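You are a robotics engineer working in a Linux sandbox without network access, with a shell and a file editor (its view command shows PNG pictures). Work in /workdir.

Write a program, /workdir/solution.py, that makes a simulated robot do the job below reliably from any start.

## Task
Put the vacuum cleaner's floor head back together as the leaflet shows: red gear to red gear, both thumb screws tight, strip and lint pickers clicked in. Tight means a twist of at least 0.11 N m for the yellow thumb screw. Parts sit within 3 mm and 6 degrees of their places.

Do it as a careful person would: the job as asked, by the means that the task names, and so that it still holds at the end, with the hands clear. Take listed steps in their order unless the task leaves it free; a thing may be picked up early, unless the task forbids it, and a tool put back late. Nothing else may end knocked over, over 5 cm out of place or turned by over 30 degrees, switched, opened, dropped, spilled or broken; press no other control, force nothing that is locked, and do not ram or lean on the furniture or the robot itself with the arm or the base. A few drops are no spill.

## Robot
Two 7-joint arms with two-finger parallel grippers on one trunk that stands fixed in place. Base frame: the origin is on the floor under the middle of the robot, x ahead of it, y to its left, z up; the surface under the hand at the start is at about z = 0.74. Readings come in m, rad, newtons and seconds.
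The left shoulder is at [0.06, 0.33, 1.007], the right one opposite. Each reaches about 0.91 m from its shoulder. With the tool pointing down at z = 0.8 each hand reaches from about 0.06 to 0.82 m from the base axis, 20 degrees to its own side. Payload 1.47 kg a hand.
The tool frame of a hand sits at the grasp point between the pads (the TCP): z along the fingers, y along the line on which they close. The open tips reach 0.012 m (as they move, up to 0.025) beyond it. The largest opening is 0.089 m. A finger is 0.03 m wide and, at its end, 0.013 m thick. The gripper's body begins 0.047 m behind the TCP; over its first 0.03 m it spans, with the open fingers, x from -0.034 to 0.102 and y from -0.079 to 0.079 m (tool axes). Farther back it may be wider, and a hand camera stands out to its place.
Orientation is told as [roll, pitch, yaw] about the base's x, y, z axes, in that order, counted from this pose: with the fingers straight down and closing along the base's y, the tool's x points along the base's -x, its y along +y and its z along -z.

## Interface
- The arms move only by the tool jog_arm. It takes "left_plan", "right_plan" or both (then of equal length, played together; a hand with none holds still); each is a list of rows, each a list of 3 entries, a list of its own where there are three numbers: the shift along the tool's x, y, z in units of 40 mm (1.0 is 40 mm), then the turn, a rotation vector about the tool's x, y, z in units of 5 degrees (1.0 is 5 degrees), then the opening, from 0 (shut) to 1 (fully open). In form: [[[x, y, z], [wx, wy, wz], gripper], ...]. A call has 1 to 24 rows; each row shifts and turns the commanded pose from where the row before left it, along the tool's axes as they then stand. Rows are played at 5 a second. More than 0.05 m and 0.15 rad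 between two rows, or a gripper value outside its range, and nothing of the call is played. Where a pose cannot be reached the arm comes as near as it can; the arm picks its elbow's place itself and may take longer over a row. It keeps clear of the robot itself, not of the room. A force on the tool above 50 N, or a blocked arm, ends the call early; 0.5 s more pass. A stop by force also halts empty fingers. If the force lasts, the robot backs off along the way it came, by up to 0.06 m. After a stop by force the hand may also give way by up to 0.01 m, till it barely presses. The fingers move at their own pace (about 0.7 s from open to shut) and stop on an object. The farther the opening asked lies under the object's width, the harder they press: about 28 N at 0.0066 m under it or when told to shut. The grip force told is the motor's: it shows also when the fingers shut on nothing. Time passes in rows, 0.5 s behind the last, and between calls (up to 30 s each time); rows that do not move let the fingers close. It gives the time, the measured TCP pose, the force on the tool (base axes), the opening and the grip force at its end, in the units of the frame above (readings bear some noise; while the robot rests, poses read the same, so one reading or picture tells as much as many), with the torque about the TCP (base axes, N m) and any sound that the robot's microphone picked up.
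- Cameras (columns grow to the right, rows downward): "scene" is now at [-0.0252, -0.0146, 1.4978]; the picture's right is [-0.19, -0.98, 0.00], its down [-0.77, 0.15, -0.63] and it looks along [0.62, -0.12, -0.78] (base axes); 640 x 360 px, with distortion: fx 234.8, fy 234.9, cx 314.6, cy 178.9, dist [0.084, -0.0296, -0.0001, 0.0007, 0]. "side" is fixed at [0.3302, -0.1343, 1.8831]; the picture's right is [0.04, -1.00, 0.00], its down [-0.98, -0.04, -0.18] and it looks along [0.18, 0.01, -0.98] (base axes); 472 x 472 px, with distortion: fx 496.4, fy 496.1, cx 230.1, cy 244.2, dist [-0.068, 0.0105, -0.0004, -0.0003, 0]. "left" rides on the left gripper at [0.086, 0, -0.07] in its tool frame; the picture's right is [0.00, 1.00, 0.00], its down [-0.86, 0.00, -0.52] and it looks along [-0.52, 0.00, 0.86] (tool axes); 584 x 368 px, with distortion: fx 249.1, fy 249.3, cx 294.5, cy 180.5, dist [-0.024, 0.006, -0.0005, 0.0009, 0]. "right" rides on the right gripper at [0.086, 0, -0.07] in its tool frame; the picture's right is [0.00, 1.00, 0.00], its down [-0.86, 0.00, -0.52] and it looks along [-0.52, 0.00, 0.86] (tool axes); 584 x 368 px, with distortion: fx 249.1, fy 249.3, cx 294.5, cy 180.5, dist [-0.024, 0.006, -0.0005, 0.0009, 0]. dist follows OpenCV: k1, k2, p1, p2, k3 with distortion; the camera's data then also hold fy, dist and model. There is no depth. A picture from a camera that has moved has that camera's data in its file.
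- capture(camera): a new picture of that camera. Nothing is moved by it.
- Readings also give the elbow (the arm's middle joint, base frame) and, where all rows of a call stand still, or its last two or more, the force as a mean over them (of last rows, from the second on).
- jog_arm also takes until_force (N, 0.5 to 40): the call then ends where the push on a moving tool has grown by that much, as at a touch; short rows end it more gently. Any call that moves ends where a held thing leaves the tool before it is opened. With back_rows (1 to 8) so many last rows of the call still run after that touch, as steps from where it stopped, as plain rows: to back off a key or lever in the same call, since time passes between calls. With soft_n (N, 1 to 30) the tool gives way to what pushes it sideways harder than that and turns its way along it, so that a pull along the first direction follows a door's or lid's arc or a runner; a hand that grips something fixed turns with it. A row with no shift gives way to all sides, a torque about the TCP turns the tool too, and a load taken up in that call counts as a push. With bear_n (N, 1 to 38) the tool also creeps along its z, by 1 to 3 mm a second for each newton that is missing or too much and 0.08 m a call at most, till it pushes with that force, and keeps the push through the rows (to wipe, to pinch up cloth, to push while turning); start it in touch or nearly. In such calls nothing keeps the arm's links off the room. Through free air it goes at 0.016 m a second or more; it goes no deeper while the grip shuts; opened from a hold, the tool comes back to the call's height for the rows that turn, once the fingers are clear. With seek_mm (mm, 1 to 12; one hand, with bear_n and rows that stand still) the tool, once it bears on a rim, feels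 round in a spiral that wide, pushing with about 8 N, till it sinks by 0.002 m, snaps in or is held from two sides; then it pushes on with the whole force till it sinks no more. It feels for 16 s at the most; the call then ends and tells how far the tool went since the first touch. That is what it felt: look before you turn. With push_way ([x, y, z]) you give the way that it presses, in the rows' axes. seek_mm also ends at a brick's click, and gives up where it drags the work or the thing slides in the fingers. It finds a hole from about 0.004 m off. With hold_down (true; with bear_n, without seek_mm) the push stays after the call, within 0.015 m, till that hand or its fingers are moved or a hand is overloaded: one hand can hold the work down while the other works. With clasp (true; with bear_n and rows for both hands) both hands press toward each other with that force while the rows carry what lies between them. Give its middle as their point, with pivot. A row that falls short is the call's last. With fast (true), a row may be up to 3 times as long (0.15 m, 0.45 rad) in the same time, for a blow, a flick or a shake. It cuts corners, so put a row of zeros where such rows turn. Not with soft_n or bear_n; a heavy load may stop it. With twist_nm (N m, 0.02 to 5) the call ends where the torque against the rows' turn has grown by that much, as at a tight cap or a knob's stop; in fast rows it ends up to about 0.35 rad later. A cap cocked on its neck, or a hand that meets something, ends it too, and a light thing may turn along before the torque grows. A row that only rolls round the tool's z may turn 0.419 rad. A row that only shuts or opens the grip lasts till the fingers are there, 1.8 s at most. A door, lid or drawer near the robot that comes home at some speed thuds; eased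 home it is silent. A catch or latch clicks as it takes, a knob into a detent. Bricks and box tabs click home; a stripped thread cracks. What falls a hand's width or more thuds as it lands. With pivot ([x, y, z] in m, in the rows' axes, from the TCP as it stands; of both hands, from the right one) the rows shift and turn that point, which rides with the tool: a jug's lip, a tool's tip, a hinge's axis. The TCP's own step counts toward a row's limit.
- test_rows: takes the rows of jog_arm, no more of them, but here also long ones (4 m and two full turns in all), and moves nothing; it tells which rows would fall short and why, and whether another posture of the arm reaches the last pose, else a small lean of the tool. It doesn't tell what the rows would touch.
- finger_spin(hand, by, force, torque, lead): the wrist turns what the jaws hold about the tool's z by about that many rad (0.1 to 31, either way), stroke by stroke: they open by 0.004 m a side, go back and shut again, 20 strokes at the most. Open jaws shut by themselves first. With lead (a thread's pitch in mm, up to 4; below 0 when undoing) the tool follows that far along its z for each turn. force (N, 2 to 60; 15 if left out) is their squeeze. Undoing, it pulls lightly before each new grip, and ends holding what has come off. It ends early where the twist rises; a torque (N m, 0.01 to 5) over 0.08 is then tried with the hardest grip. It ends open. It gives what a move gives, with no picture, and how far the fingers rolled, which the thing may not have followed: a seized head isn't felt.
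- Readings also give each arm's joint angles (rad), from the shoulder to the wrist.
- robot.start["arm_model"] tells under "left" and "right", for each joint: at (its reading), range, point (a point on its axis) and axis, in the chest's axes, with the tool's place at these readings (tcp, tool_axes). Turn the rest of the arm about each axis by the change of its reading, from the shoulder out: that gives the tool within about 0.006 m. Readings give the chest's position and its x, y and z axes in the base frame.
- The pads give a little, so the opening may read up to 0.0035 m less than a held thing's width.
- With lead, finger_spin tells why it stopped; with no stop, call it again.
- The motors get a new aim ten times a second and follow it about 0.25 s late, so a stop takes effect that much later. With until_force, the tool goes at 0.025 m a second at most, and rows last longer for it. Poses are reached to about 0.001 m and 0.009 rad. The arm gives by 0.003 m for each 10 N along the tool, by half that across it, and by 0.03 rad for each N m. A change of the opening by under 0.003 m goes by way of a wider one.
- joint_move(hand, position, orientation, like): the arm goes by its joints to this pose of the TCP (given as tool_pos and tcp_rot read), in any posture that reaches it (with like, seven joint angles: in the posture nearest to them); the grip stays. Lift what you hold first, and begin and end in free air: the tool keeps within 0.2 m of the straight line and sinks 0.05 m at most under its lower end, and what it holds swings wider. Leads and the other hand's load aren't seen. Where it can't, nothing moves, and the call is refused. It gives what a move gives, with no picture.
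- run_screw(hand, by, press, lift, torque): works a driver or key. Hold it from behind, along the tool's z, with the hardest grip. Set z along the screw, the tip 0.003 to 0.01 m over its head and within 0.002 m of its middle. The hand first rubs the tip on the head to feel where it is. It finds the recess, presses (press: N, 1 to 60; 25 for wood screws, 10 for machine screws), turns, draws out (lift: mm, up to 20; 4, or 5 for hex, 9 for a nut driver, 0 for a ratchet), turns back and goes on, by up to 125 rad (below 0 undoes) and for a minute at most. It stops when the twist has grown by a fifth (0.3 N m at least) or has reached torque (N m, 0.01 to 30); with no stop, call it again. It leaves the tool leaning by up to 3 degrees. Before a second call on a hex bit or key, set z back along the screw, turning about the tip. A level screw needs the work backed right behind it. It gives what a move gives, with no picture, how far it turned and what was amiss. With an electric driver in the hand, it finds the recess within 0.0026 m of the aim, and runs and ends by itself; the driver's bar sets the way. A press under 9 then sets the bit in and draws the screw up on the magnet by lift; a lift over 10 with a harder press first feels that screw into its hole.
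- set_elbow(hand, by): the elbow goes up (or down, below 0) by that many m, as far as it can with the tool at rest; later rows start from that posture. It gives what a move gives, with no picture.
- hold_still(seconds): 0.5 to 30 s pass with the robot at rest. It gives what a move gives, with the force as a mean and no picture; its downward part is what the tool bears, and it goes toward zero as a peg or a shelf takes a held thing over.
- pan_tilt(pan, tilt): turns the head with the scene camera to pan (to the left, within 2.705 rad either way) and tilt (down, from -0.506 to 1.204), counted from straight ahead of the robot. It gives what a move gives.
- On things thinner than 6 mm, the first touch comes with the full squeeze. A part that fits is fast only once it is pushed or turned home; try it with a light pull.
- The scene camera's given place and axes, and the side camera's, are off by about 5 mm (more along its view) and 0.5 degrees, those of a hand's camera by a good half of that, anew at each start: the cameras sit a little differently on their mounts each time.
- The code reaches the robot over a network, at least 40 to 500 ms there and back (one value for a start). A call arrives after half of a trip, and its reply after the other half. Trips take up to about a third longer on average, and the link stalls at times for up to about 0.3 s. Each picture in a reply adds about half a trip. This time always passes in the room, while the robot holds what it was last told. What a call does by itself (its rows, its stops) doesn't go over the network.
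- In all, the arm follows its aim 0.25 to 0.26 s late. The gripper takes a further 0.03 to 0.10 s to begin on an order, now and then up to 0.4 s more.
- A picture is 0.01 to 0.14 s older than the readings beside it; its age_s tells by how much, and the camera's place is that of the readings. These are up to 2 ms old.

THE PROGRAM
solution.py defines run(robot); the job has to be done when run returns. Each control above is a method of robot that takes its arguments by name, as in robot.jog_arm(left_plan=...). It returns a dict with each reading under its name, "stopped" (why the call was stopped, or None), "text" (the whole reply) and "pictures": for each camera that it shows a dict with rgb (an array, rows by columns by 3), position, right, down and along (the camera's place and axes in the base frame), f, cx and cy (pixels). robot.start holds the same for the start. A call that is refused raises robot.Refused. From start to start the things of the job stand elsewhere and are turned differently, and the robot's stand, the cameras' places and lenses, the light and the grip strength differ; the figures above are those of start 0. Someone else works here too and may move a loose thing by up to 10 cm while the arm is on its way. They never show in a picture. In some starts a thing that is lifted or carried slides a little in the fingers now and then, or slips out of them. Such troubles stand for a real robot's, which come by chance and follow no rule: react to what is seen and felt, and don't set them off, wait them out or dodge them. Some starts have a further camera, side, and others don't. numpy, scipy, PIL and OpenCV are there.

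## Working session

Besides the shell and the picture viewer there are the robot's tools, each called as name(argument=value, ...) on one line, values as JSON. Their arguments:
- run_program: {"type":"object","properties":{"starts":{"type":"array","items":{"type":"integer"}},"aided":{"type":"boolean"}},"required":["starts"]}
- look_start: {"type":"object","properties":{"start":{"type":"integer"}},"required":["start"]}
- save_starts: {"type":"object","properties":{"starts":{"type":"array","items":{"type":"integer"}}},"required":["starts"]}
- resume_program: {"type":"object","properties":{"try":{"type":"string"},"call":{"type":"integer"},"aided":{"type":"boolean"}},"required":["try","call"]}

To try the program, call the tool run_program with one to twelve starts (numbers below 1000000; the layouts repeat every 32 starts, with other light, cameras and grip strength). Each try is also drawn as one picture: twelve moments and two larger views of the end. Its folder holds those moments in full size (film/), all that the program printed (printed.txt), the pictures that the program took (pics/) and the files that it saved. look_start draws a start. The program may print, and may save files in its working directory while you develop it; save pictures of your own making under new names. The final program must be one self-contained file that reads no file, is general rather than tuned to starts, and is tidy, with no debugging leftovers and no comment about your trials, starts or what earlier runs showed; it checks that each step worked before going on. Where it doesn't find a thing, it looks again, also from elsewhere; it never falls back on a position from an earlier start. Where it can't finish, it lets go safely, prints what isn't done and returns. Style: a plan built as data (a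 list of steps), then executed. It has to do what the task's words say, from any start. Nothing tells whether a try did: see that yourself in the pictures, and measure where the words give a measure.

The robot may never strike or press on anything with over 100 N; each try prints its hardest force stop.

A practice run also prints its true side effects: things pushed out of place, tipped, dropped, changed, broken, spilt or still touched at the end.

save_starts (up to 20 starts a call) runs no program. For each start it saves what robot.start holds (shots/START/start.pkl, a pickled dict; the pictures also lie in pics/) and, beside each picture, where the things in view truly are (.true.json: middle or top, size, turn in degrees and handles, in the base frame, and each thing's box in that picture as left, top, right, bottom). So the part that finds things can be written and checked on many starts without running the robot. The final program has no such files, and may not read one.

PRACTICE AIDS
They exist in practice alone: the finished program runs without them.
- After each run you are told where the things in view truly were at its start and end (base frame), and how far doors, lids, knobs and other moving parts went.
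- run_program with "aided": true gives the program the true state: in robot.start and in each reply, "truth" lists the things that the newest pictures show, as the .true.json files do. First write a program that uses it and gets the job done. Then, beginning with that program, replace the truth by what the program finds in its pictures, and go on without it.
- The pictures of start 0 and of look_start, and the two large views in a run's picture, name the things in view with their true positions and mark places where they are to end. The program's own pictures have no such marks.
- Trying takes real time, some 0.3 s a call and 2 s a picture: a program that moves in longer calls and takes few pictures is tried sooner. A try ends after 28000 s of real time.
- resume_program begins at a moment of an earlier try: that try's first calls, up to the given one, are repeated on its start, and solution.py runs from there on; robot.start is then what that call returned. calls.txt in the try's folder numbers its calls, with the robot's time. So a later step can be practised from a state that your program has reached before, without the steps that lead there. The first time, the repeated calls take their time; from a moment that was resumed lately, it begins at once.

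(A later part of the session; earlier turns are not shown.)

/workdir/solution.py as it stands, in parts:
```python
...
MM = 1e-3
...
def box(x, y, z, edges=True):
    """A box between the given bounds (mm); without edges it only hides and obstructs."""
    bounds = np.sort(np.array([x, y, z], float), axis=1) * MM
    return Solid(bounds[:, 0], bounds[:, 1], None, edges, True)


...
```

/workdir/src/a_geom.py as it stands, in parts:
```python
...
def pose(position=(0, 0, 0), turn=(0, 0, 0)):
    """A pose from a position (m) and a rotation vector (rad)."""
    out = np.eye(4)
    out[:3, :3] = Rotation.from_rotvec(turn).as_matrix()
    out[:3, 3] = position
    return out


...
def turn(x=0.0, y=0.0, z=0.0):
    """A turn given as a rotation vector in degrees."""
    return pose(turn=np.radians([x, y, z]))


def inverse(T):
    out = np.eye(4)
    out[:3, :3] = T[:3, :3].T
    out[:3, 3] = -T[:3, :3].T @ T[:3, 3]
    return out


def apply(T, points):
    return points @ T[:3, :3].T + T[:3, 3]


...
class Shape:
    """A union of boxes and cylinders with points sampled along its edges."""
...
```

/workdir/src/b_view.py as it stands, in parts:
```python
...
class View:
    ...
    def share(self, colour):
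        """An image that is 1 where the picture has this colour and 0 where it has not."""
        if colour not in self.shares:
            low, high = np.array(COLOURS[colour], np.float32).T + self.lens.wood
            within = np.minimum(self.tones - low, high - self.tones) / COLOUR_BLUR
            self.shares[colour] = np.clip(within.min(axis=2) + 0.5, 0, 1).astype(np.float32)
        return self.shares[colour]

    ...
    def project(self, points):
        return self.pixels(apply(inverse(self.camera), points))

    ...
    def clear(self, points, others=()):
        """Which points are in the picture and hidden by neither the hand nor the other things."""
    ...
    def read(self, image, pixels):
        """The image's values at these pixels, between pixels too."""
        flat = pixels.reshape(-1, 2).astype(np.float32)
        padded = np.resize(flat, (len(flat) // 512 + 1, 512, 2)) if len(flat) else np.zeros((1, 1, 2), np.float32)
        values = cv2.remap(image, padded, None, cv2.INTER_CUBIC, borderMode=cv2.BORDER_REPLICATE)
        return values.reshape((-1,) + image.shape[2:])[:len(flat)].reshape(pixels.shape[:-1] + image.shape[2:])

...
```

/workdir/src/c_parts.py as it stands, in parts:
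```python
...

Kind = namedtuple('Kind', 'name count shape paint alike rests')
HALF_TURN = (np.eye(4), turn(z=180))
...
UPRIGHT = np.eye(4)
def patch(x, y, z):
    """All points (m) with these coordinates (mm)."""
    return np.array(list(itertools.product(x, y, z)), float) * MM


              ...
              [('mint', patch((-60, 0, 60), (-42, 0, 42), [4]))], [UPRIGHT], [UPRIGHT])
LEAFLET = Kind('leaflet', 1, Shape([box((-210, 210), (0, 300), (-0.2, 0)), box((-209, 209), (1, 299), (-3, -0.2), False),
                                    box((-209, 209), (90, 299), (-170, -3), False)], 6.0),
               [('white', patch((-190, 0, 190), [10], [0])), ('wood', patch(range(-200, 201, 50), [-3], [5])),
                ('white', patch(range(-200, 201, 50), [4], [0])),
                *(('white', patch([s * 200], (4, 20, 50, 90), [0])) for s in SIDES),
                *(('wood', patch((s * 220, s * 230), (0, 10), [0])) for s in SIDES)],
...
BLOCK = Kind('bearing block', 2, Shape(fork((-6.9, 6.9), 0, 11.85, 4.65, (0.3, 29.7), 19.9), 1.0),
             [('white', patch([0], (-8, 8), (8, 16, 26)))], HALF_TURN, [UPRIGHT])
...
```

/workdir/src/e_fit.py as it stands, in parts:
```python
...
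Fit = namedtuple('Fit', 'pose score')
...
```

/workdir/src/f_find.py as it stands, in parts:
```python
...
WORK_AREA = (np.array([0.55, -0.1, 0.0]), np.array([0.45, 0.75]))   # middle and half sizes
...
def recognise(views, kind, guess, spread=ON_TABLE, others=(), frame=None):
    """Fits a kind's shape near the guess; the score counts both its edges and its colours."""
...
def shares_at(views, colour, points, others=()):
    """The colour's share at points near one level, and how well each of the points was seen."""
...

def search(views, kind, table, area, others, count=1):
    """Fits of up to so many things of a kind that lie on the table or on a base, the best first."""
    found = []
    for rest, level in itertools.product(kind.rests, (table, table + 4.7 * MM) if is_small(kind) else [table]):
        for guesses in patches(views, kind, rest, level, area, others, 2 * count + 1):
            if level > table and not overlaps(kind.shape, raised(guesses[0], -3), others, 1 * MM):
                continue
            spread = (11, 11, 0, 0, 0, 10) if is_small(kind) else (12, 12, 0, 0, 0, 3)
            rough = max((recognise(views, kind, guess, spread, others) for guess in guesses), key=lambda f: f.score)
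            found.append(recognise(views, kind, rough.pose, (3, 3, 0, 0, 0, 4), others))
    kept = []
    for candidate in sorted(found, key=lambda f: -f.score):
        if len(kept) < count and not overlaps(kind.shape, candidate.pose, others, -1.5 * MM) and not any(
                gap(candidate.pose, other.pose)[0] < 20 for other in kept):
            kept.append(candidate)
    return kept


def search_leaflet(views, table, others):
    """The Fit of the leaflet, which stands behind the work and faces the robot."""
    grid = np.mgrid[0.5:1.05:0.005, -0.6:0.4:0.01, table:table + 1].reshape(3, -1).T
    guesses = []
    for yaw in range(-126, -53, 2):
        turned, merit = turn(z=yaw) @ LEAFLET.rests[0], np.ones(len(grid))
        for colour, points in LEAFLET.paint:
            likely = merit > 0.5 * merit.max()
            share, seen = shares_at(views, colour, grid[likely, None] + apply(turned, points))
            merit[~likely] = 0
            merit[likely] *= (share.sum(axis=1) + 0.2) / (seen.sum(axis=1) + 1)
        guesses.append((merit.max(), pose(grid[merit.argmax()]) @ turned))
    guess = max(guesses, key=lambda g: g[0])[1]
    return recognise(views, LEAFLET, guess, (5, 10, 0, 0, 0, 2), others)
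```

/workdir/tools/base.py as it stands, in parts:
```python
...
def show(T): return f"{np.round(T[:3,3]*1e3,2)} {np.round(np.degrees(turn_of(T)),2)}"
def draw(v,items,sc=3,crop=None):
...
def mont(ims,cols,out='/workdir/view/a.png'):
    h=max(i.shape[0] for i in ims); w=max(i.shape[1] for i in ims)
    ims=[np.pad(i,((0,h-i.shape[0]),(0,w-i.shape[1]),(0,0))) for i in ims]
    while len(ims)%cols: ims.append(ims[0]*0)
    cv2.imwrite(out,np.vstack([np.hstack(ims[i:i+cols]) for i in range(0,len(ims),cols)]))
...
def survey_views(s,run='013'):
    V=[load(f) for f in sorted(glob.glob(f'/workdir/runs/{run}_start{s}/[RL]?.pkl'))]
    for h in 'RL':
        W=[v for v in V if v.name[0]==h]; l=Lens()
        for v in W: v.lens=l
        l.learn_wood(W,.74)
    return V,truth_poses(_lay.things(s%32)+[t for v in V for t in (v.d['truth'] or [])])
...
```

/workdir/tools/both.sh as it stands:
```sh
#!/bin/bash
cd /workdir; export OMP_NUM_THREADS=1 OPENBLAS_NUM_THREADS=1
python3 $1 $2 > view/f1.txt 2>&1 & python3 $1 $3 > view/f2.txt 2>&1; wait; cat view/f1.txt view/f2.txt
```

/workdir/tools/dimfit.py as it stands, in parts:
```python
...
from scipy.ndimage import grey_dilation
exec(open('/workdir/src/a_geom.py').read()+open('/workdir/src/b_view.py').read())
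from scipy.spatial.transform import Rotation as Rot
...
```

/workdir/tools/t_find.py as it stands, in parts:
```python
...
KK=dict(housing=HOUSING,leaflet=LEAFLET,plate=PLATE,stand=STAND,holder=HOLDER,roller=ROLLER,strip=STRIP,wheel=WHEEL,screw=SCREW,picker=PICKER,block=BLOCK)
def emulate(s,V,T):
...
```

```bash
cd /workdir && export OMP_NUM_THREADS=1 OPENBLAS_NUM_THREADS=1; python3 - <<'E'
s=open('src/c_parts.py').read()
old=s[s.index("LEAFLET = "):s.index("               [('white', patch((-190")]
s=s.replace(old,'''LEAFLET = Kind('leaflet', 1,
               Shape([box((-210, 210), (0, 300), (-0.2, 0)), box((-203, 203), (7, 293), (0.1, 0.1))._replace(filled=False),
                      box((-209, 209), (1, 299), (-3, -0.2), False), box((-209, 209), (90, 299), (-170, -3), False)], 6.0),
''')
open('src/c_parts.py','w').write(s)
s=open('src/f_find.py').read()
s=s.replace('''def search(views''','''def wood_around(views, kind, where, table, others):
    """How far the table's wood shows round a thing, from 0 to 1."""
    angles = np.radians(np.arange(0, 360, 15))
    ways = np.c_[np.cos(angles), np.sin(angles), 0 * angles]
    points = apply(where, kind.shape.points)
    ring_points = points[(points @ ways.T).argmax(axis=0)] + 12 * MM * ways
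    ring_points[:, 2] = table
    hiding = [(kind.shape, where), *others]
    seen = np.concatenate([view.read(view.share('wood'), view.project(ring_points[view.clear(ring_points, hiding)]))
                           for view in views])
    return float(np.clip((seen.sum() + 3) / (len(seen) + 3) / 0.7, 0, 1))


def search(views''')
s=s.replace('''            found.append(recognise(views, kind, rough.pose, (3, 3, 0, 0, 0, 4), others))
''','''            where, score = recognise(views, kind, rough.pose, (3, 3, 0, 0, 0, 4), others)
            found.append(Fit(where, score * wood_around(views, kind, where, table, others)))
''')
open('src/f_find.py','w').write(s)
E
cat > tools/t.py <<'E'
import sys; sys.argv=sys.argv[:1]
exec(open('/workdir/tools/t_find.py').read())
ims=[]
for s in (0,7,11):
    V,T=survey_views(s); emulate(s,V,T)
    oth=[(KK[n].shape,t@KK[n].rests[0]) for n in T if n in('housing',) for t in T[n]]
    f=search_leaflet(V,.74,oth); print(s,show(f.pose),f.score,recognise(V,LEAFLET,T['leaflet'][0]@LEAFLET.rests[0],(3,3,0,0,0,1)).score)
    for n in(1,3,4): ims.append(draw(V[n],[(LEAFLET.shape,f.pose)],1))
for s in (1,7):
    V,T=survey_views(s); emulate(s,V,T)
    oth=[(KK[n].shape,t@KK[n].rests[0]) for n in T if n!='block' for t in T[n]]
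    print(s,[(show(t),'%.2f'%recognise(V,BLOCK,t,(3,3,0,0,0,4),oth).score) for t in T['block']],[(show(f.pose),round(f.score,2)) for f in search(V,BLOCK,.74,WORK_AREA,oth,3)])
mont(ims,3)
E
python3 tools/t.py
```

```text
0 [ 858.4  -177.36  740.  ] [ 46.45 -51.14 -85.11] 0.3709374877975052 0.5181686218435703
7 [ 753.77 -162.13  740.  ] [ 47.18 -49.99 -83.2 ] 0.4242875494571896 0.38753993961214955
11 [1040.78 -148.6   740.  ] [ 52.69 -40.05 -66.66] 0.2132146313371851 0.4366363283428955
1 [('[453. 266. 740.] [  0.   0. -36.]', '0.61'), ('[652. 181. 740.] [  0.   0. 143.]', '0.65')] [('[452.45 265.53 740.  ] [  0.    0.  145.1]', 0.61), ('[937.91 157.7  740.  ] [  0.     0.   169.79]', 0.19), ('[582.59 545.14 740.  ] [  0.     0.   166.72]', 0.16)]
7 [('[344. 252. 740.] [ 0.  0. 27.]', '0.54'), ('[492. 160. 740.] [ 0.  0. 25.]', '0.69')] [('[491.76 160.61 740.  ] [ 0.   0.  25.5]', 0.69), ('[ 289.47 -369.09  740.  ] [ 0.    0.   89.74]', 0.28), ('[ 737.17 -364.81  744.7 ] [  0.     0.   171.98]', 0.19)]
```

View /workdir/view/a.png

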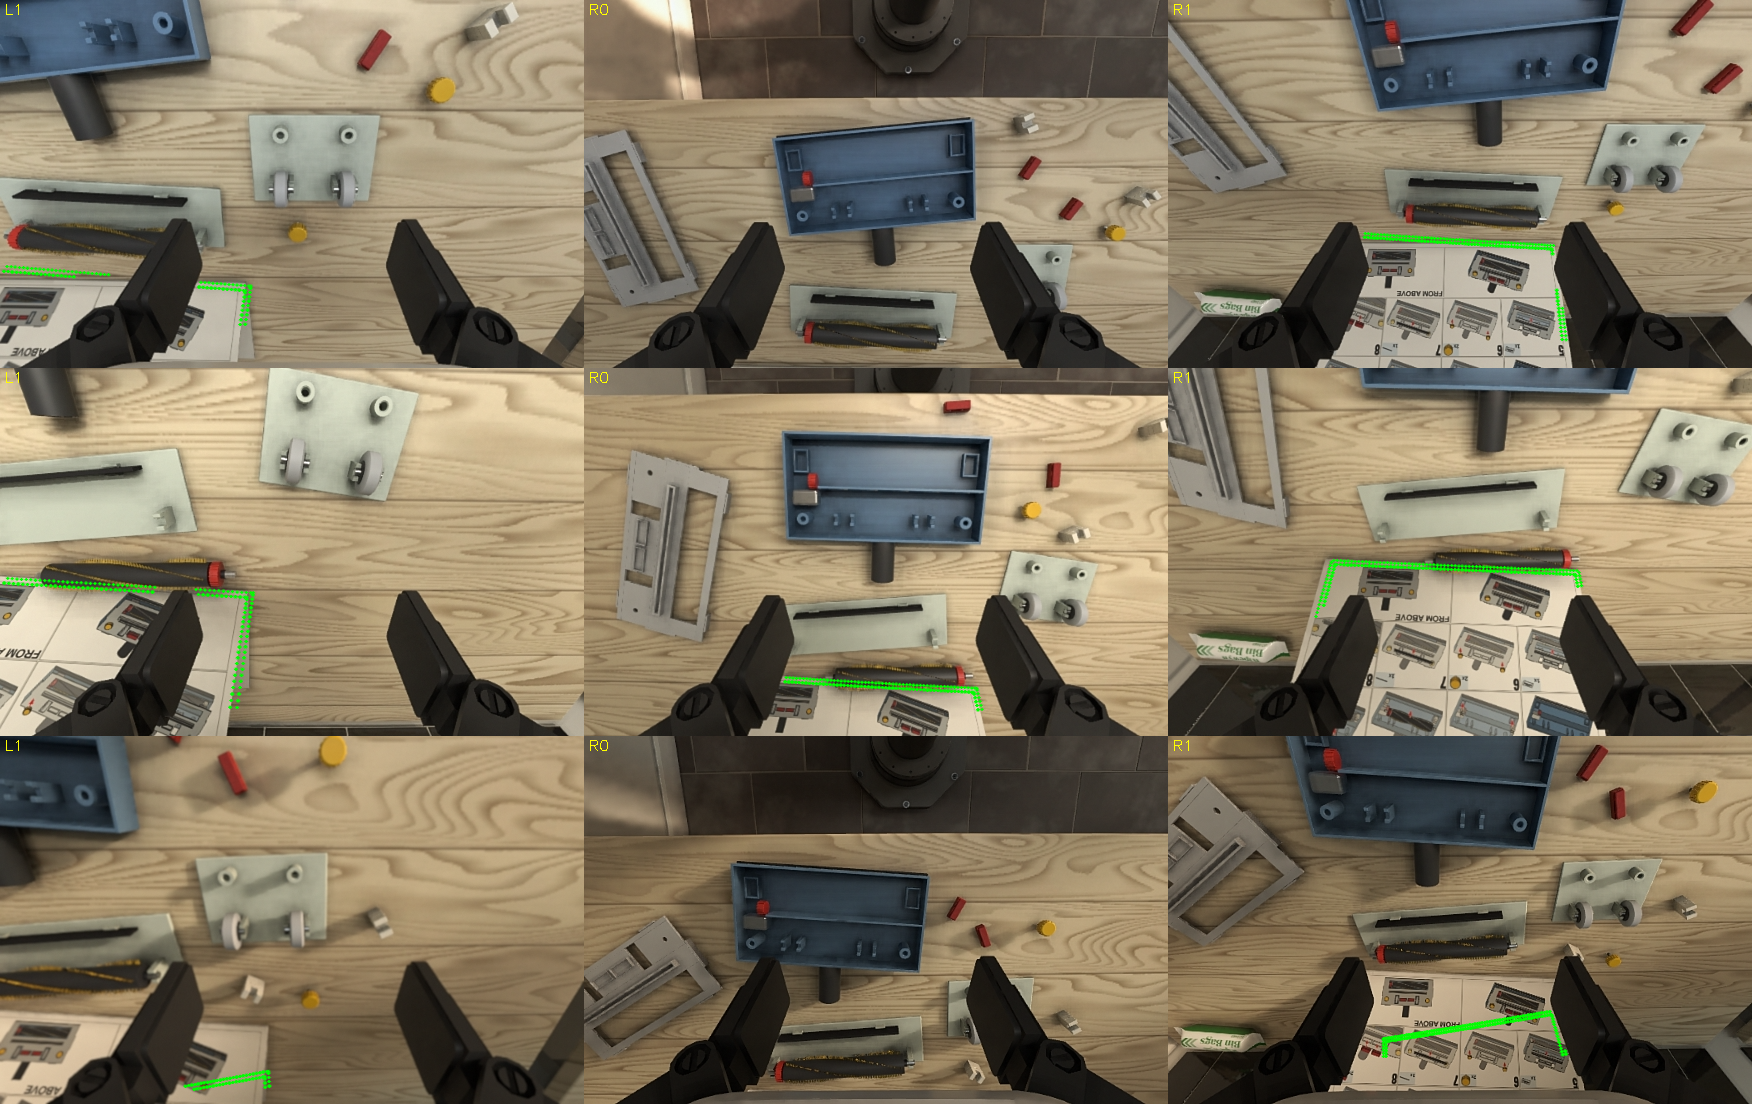

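```bash
cd /workdir && export OMP_NUM_THREADS=1 OPENBLAS_NUM_THREADS=1; cat > tools/t.py <<'E'
import sys; sys.argv=sys.argv[:1]
exec(open('/workdir/tools/t_find.py').read())
ims=[]
for s in (1,9,6,7):
    V,T=survey_views(s); emulate(s,V,T); v=V[4]
    g=np.mgrid[-230:230:.5,-20:300:.5,0:1][...,0].transpose(2,1,0)[::-1]*MM
    im=v.read(v.rgb,v.project(apply(T['leaflet'][0]@LEAFLET.rests[0],g)))[...,::-1].copy()
    for x in range(-200,201,50): cv2.putText(im,'|%d'%x,(int((x+230)*2)-2,635),0,.4,(0,255,0))
    for y in range(0,300,25): cv2.putText(im,'_%d'%y,(0,int(639-(y+20)*2)),0,.4,(0,255,0))
    ims.append(im)
mont(ims,2)
E
python3 tools/t.py
```

```text
(no output)
```

View /workdir/view/a.png

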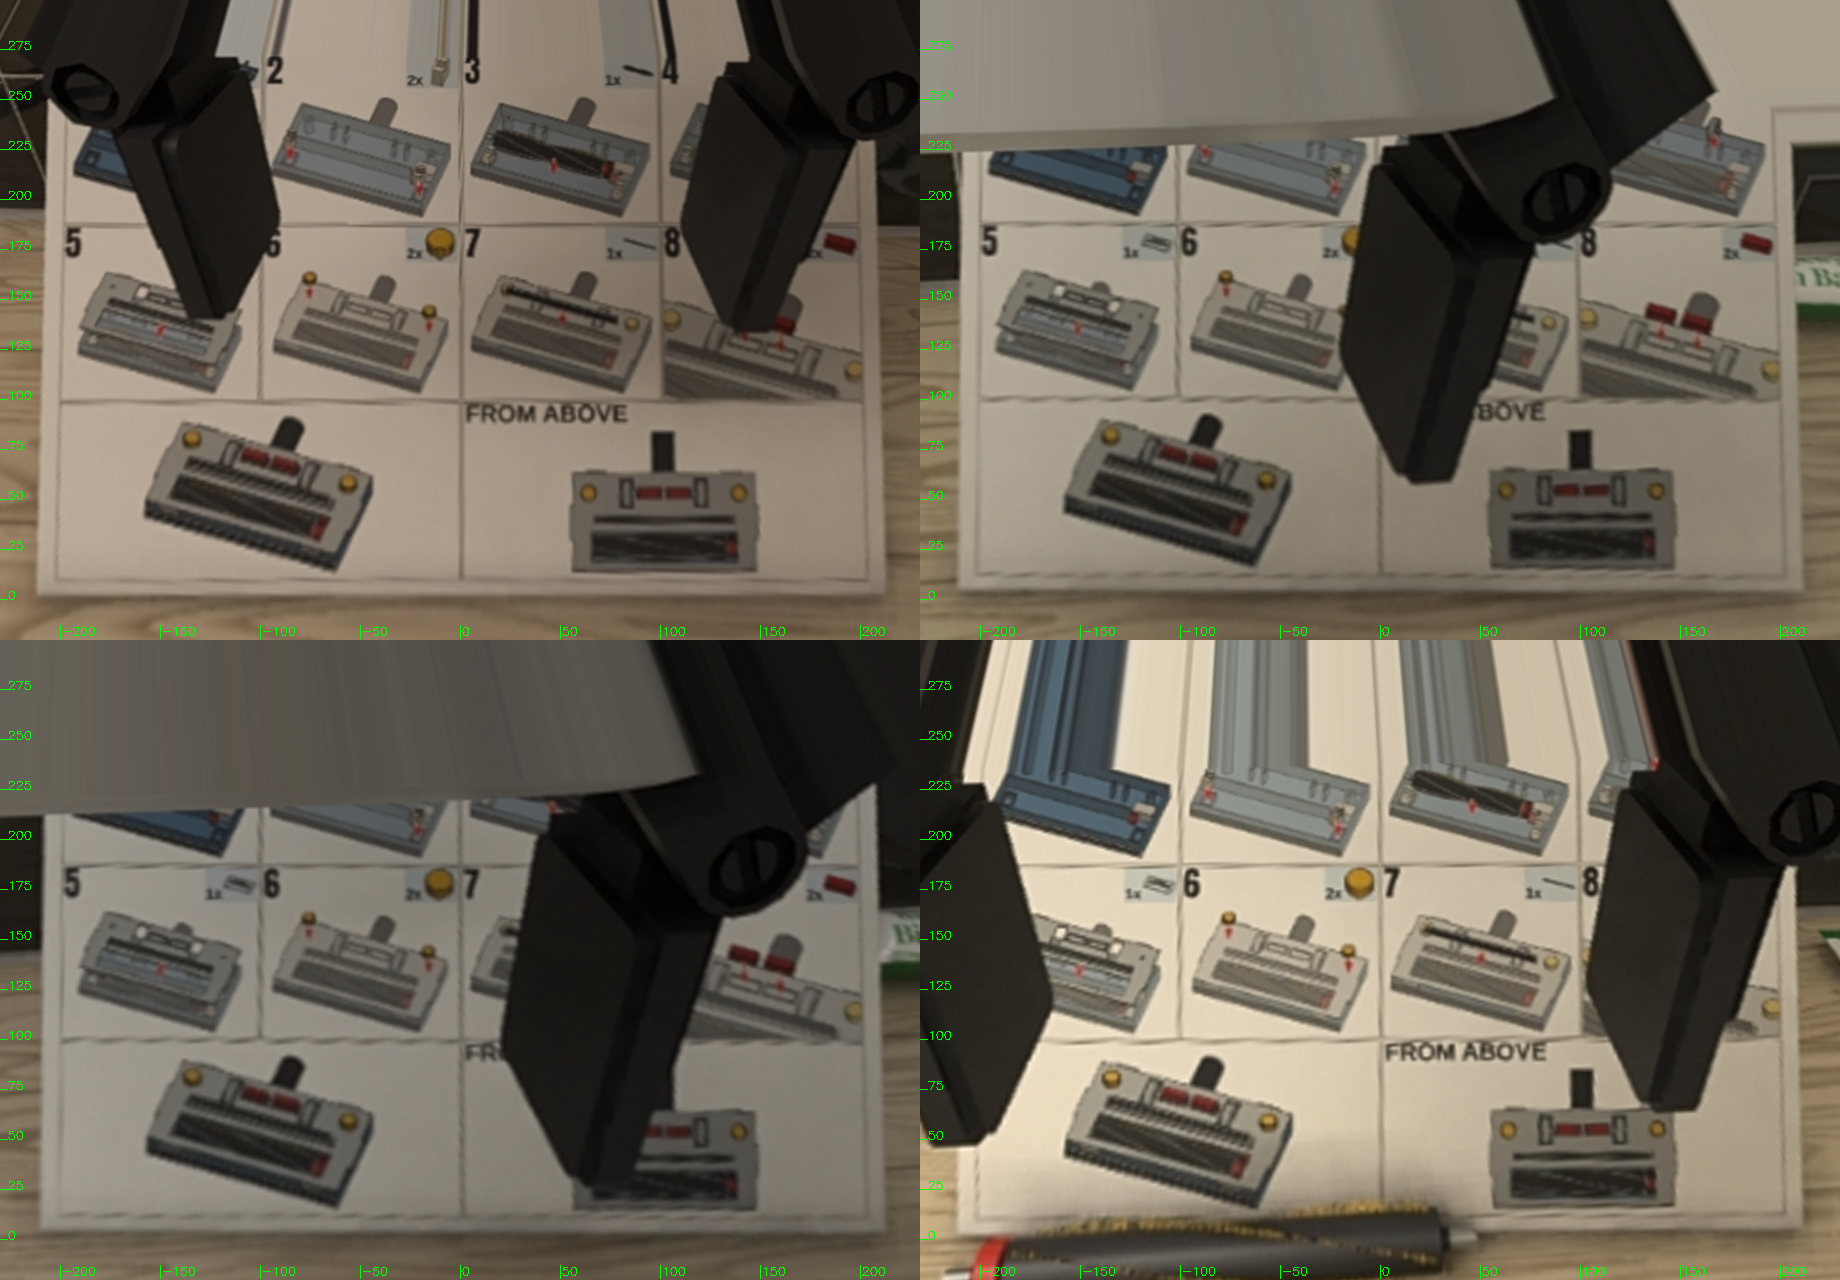

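```bash
cd /workdir && export OMP_NUM_THREADS=1 OPENBLAS_NUM_THREADS=1; python3 - <<'E'
s=open('src/c_parts.py').read()
old=s[s.index("LEAFLET = "):s.index("BLOCK = ")]
s=s.replace(old,'''LEAFLET = Kind('leaflet', 1, leaflet_shape(),
               [('ink', patch((75, 100, 125), (20, 30), [0])), ('blank', patch((-28, 0, 28), (20, 50, 78), [0])),
                ('ink', np.array([(-135, 54, 0), (-110, 45, 0), (-85, 36, 0), (-120, 31, 0), (-86, 85, 0)]) * MM),
                ('blank', patch((-185, -170, 165, 185), (20, 50, 80), [0])),
                ('blank', patch((-140, -115, -50, 70, 130), [92], [0]) - patch([0], (78, 80, 8, 16, 16), [0])),
                ('ink', patch([101], (70, 78), [0]))],
               [UPRIGHT], [turn(x=62)])
''')
s=s.replace("""('blank', patch((-140, -115, -50, 70, 130), [92], [0]) - patch([0], (78, 80, 8, 16, 16), [0])),""","""('blank', np.array([(-145, 20, 0), (-120, 15, 0), (-55, 85, 0), (75, 76, 0), (125, 76, 0)]) * MM),""")
s=s.replace("Kind = namedtuple",'''def leaflet_shape():
    drawn = [((-201, 201), (10, 186)), ((-201, 0), (10, 98)), ((0, 100), (98, 186)), ((100, 201), (98, 186)),
             ((-201, -100), (98, 186)), ((56, 148), (14, 63)), ((66, 138), (17, 32))]
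    return Shape([box((-211, 211), (0, 300), (-0.2, 0)), box((-210, 210), (1, 299), (-3, -0.2), False),
                  box((-210, 210), (90, 299), (-170, -3), False),
                  *(box(x, y, (0.1, 0.1))._replace(filled=False) for x, y in drawn)], 8.0)


Kind = namedtuple''')
open('src/c_parts.py','w').write(s)
s=open('src/b_view.py').read()
s=s.replace("    'red':","    'ink': ((-9, -0.6), (-9, 9), (-9, 9)),\n    'blank': ((-0.55, 9), (-9, 9), (-9, 9)),\n    'red':")
open('src/b_view.py','w').write(s)
s=open('src/f_find.py').read()
s=s.replace("np.mgrid[0.5:1.05:0.005, -0.6:0.4:0.01,","np.mgrid[0.5:1.05:0.006, -0.6:0.4:0.006,").replace("range(-126, -53, 2)","range(-126, -53, 3)").replace("(5, 10, 0, 0, 0, 2), others)","(8, 8, 0, 0, 0, 3), others)").replace("merit > 0.5 * merit.max()","merit > 0.2 * merit.max()")
open('src/f_find.py','w').write(s)
E
cat > tools/t.py <<'E'
import sys; A=sys.argv[1:]; sys.argv=sys.argv[:1]
exec(open('/workdir/tools/t_find.py').read())
for s in map(int,A):
    V,T=survey_views(s); emulate(s,V,T)
    oth=[(KK[n].shape,t@KK[n].rests[0]) for n in T if n in('housing',) for t in T[n]]
    for W in (V,V[3:]):
        t0=time.time(); f=search_leaflet(W,.74,oth); print(s,show(inverse(T['leaflet'][0])@f.pose@turn(x=-62)),'%.2f %.1fs'%(f.score,time.time()-t0),end=' | ')
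    print()
E
tools/both.sh tools/t.py "0 1 2 3 4 5" "6 7 8 9 10 11"
```

```text
0 [0.11 6.18 0.  ] [-0.   -0.   -0.53] 0.62 7.0s | 0 [0.11 6.18 0.  ] [-0.   -0.   -0.53] 0.62 3.2s | 
1 [1.39 0.5  0.  ] [0.   0.   0.24] 0.47 6.9s | 1 [-0.21  1.68  0.  ] [-0.   -0.   -0.41] 0.48 4.0s | 
2 [ -52.57 -328.96    0.  ] [-0.    0.   16.42] 0.10 7.3s | 2 [-255.86 -319.1     0.  ] [ -0.    -0.   -30.42] 0.10 4.3s | 
3 [1.48 3.93 0.  ] [-0.    0.    0.02] 0.64 8.1s | 3 [1.37 3.84 0.  ] [0.   0.   0.04] 0.63 3.6s | 
4 [2.24 4.8  0.  ] [-0.  -0.   0.4] 0.56 6.1s | 4 [2.24 4.8  0.  ] [-0.  -0.   0.4] 0.56 2.8s | 
5 [-320.67 -275.63    0.  ] [ -0.     0.   -41.01] 0.07 6.2s | 5 [-331.1  -283.64    0.  ] [ -0.     0.   -39.31] 0.07 4.6s | 
6 [ -50.28 -272.07    0.  ] [-0.    0.   11.64] 0.18 6.8s | 6 [ -50.28 -272.07    0.  ] [-0.    0.   11.64] 0.18 3.7s | 
7 [2.25 3.65 0.  ] [-0.   -0.    0.84] 0.56 6.7s | 7 [1.93 4.5  0.  ] [-0.    0.    0.51] 0.56 3.8s | 
8 [ -96.19 -296.25    0.  ] [  0.    -0.   -12.62] 0.16 6.7s | 8 [-289.34 -261.73    0.  ] [ -0.     0.   -37.95] 0.09 4.7s | 
9 [0.11 4.53 0.  ] [ 0.    0.   -0.46] 0.55 8.2s | 9 [0.11 4.53 0.  ] [ 0.    0.   -0.46] 0.55 3.3s | 
10 [ 18.37 -41.19   0.  ] [ -0.    -0.   -14.63] 0.18 6.2s | 10 [ 18.37 -41.19   0.  ] [ -0.    -0.   -14.63] 0.18 3.3s | 
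11 [0.54 4.51 0.  ] [-0.    0.   -0.52] 0.61 7.5s | 11 [-15.86 -31.63   0.  ] [  0.    -0.   -21.06] 0.28 4.2s | 
```

```bash
cd /workdir && export OMP_NUM_THREADS=1 OPENBLAS_NUM_THREADS=1; python3 - <<'E'
s=open('src/c_parts.py').read()
old=s[s.index("LEAFLET = "):s.index("BLOCK = ")]
s=s.replace(old,'''LEAFLET = Kind('leaflet', 1, leaflet_shape(),
               [('ink', np.vstack([patch((75, 100, 125), [25], [0]), patch([101], [74], [0]),
                                   np.array([(-135, 54, 0), (-110, 45, 0), (-85, 36, 0), (-86, 85, 0)]) * MM])),
                ('blank', np.vstack([patch((-172, -30, 42, 162), (25, 65), [0]), patch((75, 125), [76], [0]),
                                     np.array([(-140, 22, 0), (-110, 14, 0), (-58, 85, 0)]) * MM]))],
               [UPRIGHT], [turn(x=62)])
''').replace("box((-211, 211), (0, 300), (-0.2, 0)), box((-210, 210), (1, 299), (-3, -0.2), False)","box((-211, 211), (2.5, 300), (-0.2, 0)), box((-210, 210), (3, 299), (-3, -0.2), False)")
open('src/c_parts.py','w').write(s)
s=open('src/f_find.py').read()
old=s[s.index("def search_leaflet"):]
new='''def search_leaflet(views, table, others):
    """The Fit of the leaflet, which stands behind the work and faces the robot; its print tells."""
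    grid = np.mgrid[0.5:1.05:0.006, -0.6:0.4:0.008, table:table + 1].reshape(3, -1).T
    grid = grid[shares_at(views, 'blue', grid)[0] < 0.5]
    guesses = []
    for yaw in range(-126, -53, 3):
        turned, merit = turn(z=yaw) @ LEAFLET.rests[0], np.ones(len(grid))
        for colour, points in LEAFLET.paint:
            likely = merit > 0.2 * merit.max()
            share, seen = shares_at(views, colour, grid[likely, None] + apply(turned, points))
            merit[~likely] = 0
            merit[likely] *= np.maximum((share - 0.7 * seen).mean(axis=1), 0)
        guesses.append((merit.max(), pose(grid[merit.argmax()]) @ turned))
    guesses.sort(key=lambda guess: -guess[0])
    return max((recognise(views, LEAFLET, guess, (8, 8, 0, 0, 0, 3), others) for _, guess in guesses[:8]),
               key=lambda found: found.score)
'''
new=new.replace("    grid = grid[shares_at(views, 'blue', grid)[0] < 0.5]\n","")
s=s.replace(old,new)
open('src/f_find.py','w').write(s)
E
tools/both.sh tools/t.py "0 1 2 3 4 5" "6 7 8 9 10 11"
```

```text
0 [-0.55  1.57  0.  ] [-0.  -0.  -0.1] 0.62 5.3s | 0 [-0.55  1.57  0.  ] [-0.  -0.  -0.1] 0.62 3.0s | 
1 [1.28 0.24 0.  ] [ 0.   -0.    0.19] 0.50 4.7s | 1 [1.85 0.38 0.  ] [-0.   -0.    0.28] 0.50 2.6s | 
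2 [2.54 4.83 0.  ] [ 0.   0.  -0.1] 0.49 4.6s | 2 [0.03 4.47 0.  ] [-0.   -0.   -0.52] 0.55 2.2s | 
3 [1.46 3.52 0.  ] [-0.   -0.   -0.03] 0.62 4.5s | 3 [-1.48  3.46  0.  ] [-0. -0. -0.] 0.59 2.2s | 
4 [-0.06  4.41  0.  ] [-0.    0.    0.27] 0.53 4.4s | 4 [-0.06  4.41  0.  ] [-0.    0.    0.27] 0.53 2.2s | 
Traceback (most recent call last):
  File "/workdir/tools/t.py", line 7, in <module>
    t0=time.time(); f=search_leaflet(W,.74,oth); print(s,show(inverse(T['leaflet'][0])@f.pose@turn(x=-62)),'%.2f %.1fs'%(f.score,time.time()-t0),end=' | ')
                      ~~~~~~~~~~~~~~^^^^^^^^^^^
  File "/workdir/src/f_find.py", line 151, in search_leaflet
    share, seen = shares_at(views, colour, grid[likely, None] + apply(turned, points))
                  ~~~~~~~~~^^^^^^^^^^^^^^^^^^^^^^^^^^^^^^^^^^^^^^^^^^^^^^^^^^^^^^^^^^^
  File "/workdir/src/f_find.py", line 51, in shares_at
    seen = view.within(pixels) & (view.read(view.open_to(points[..., 2].min(), others), pixels / 4) > 0.5)
                                                         ~~~~~~~~~~~~~~~~~~^^
ValueError: zero-size array to reduction operation minimum which has no identity
6 [1.47 3.8  0.  ] [-0.    0.   -0.42] 0.50 6.2s | 6 [1.47 3.8  0.  ] [-0.    0.   -0.42] 0.50 3.4s | 
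7 [2.15 3.2  0.  ] [-0.  -0.   0.8] 0.56 5.2s | 7 [1.04 2.83 0.  ] [-0.  -0.   0.4] 0.53 2.5s | 
Traceback (most recent call last):
  File "/workdir/tools/t.py", line 7, in <module>
    t0=time.time(); f=search_leaflet(W,.74,oth); print(s,show(inverse(T['leaflet'][0])@f.pose@turn(x=-62)),'%.2f %.1fs'%(f.score,time.time()-t0),end=' | ')
                      ~~~~~~~~~~~~~~^^^^^^^^^^^
  File "/workdir/src/f_find.py", line 151, in search_leaflet
    share, seen = shares_at(views, colour, grid[likely, None] + apply(turned, points))
                  ~~~~~~~~~^^^^^^^^^^^^^^^^^^^^^^^^^^^^^^^^^^^^^^^^^^^^^^^^^^^^^^^^^^^
  File "/workdir/src/f_find.py", line 51, in shares_at
    seen = view.within(pixels) & (view.read(view.open_to(points[..., 2].min(), others), pixels / 4) > 0.5)
                                                         ~~~~~~~~~~~~~~~~~~^^
ValueError: zero-size array to reduction operation minimum which has no identity
```

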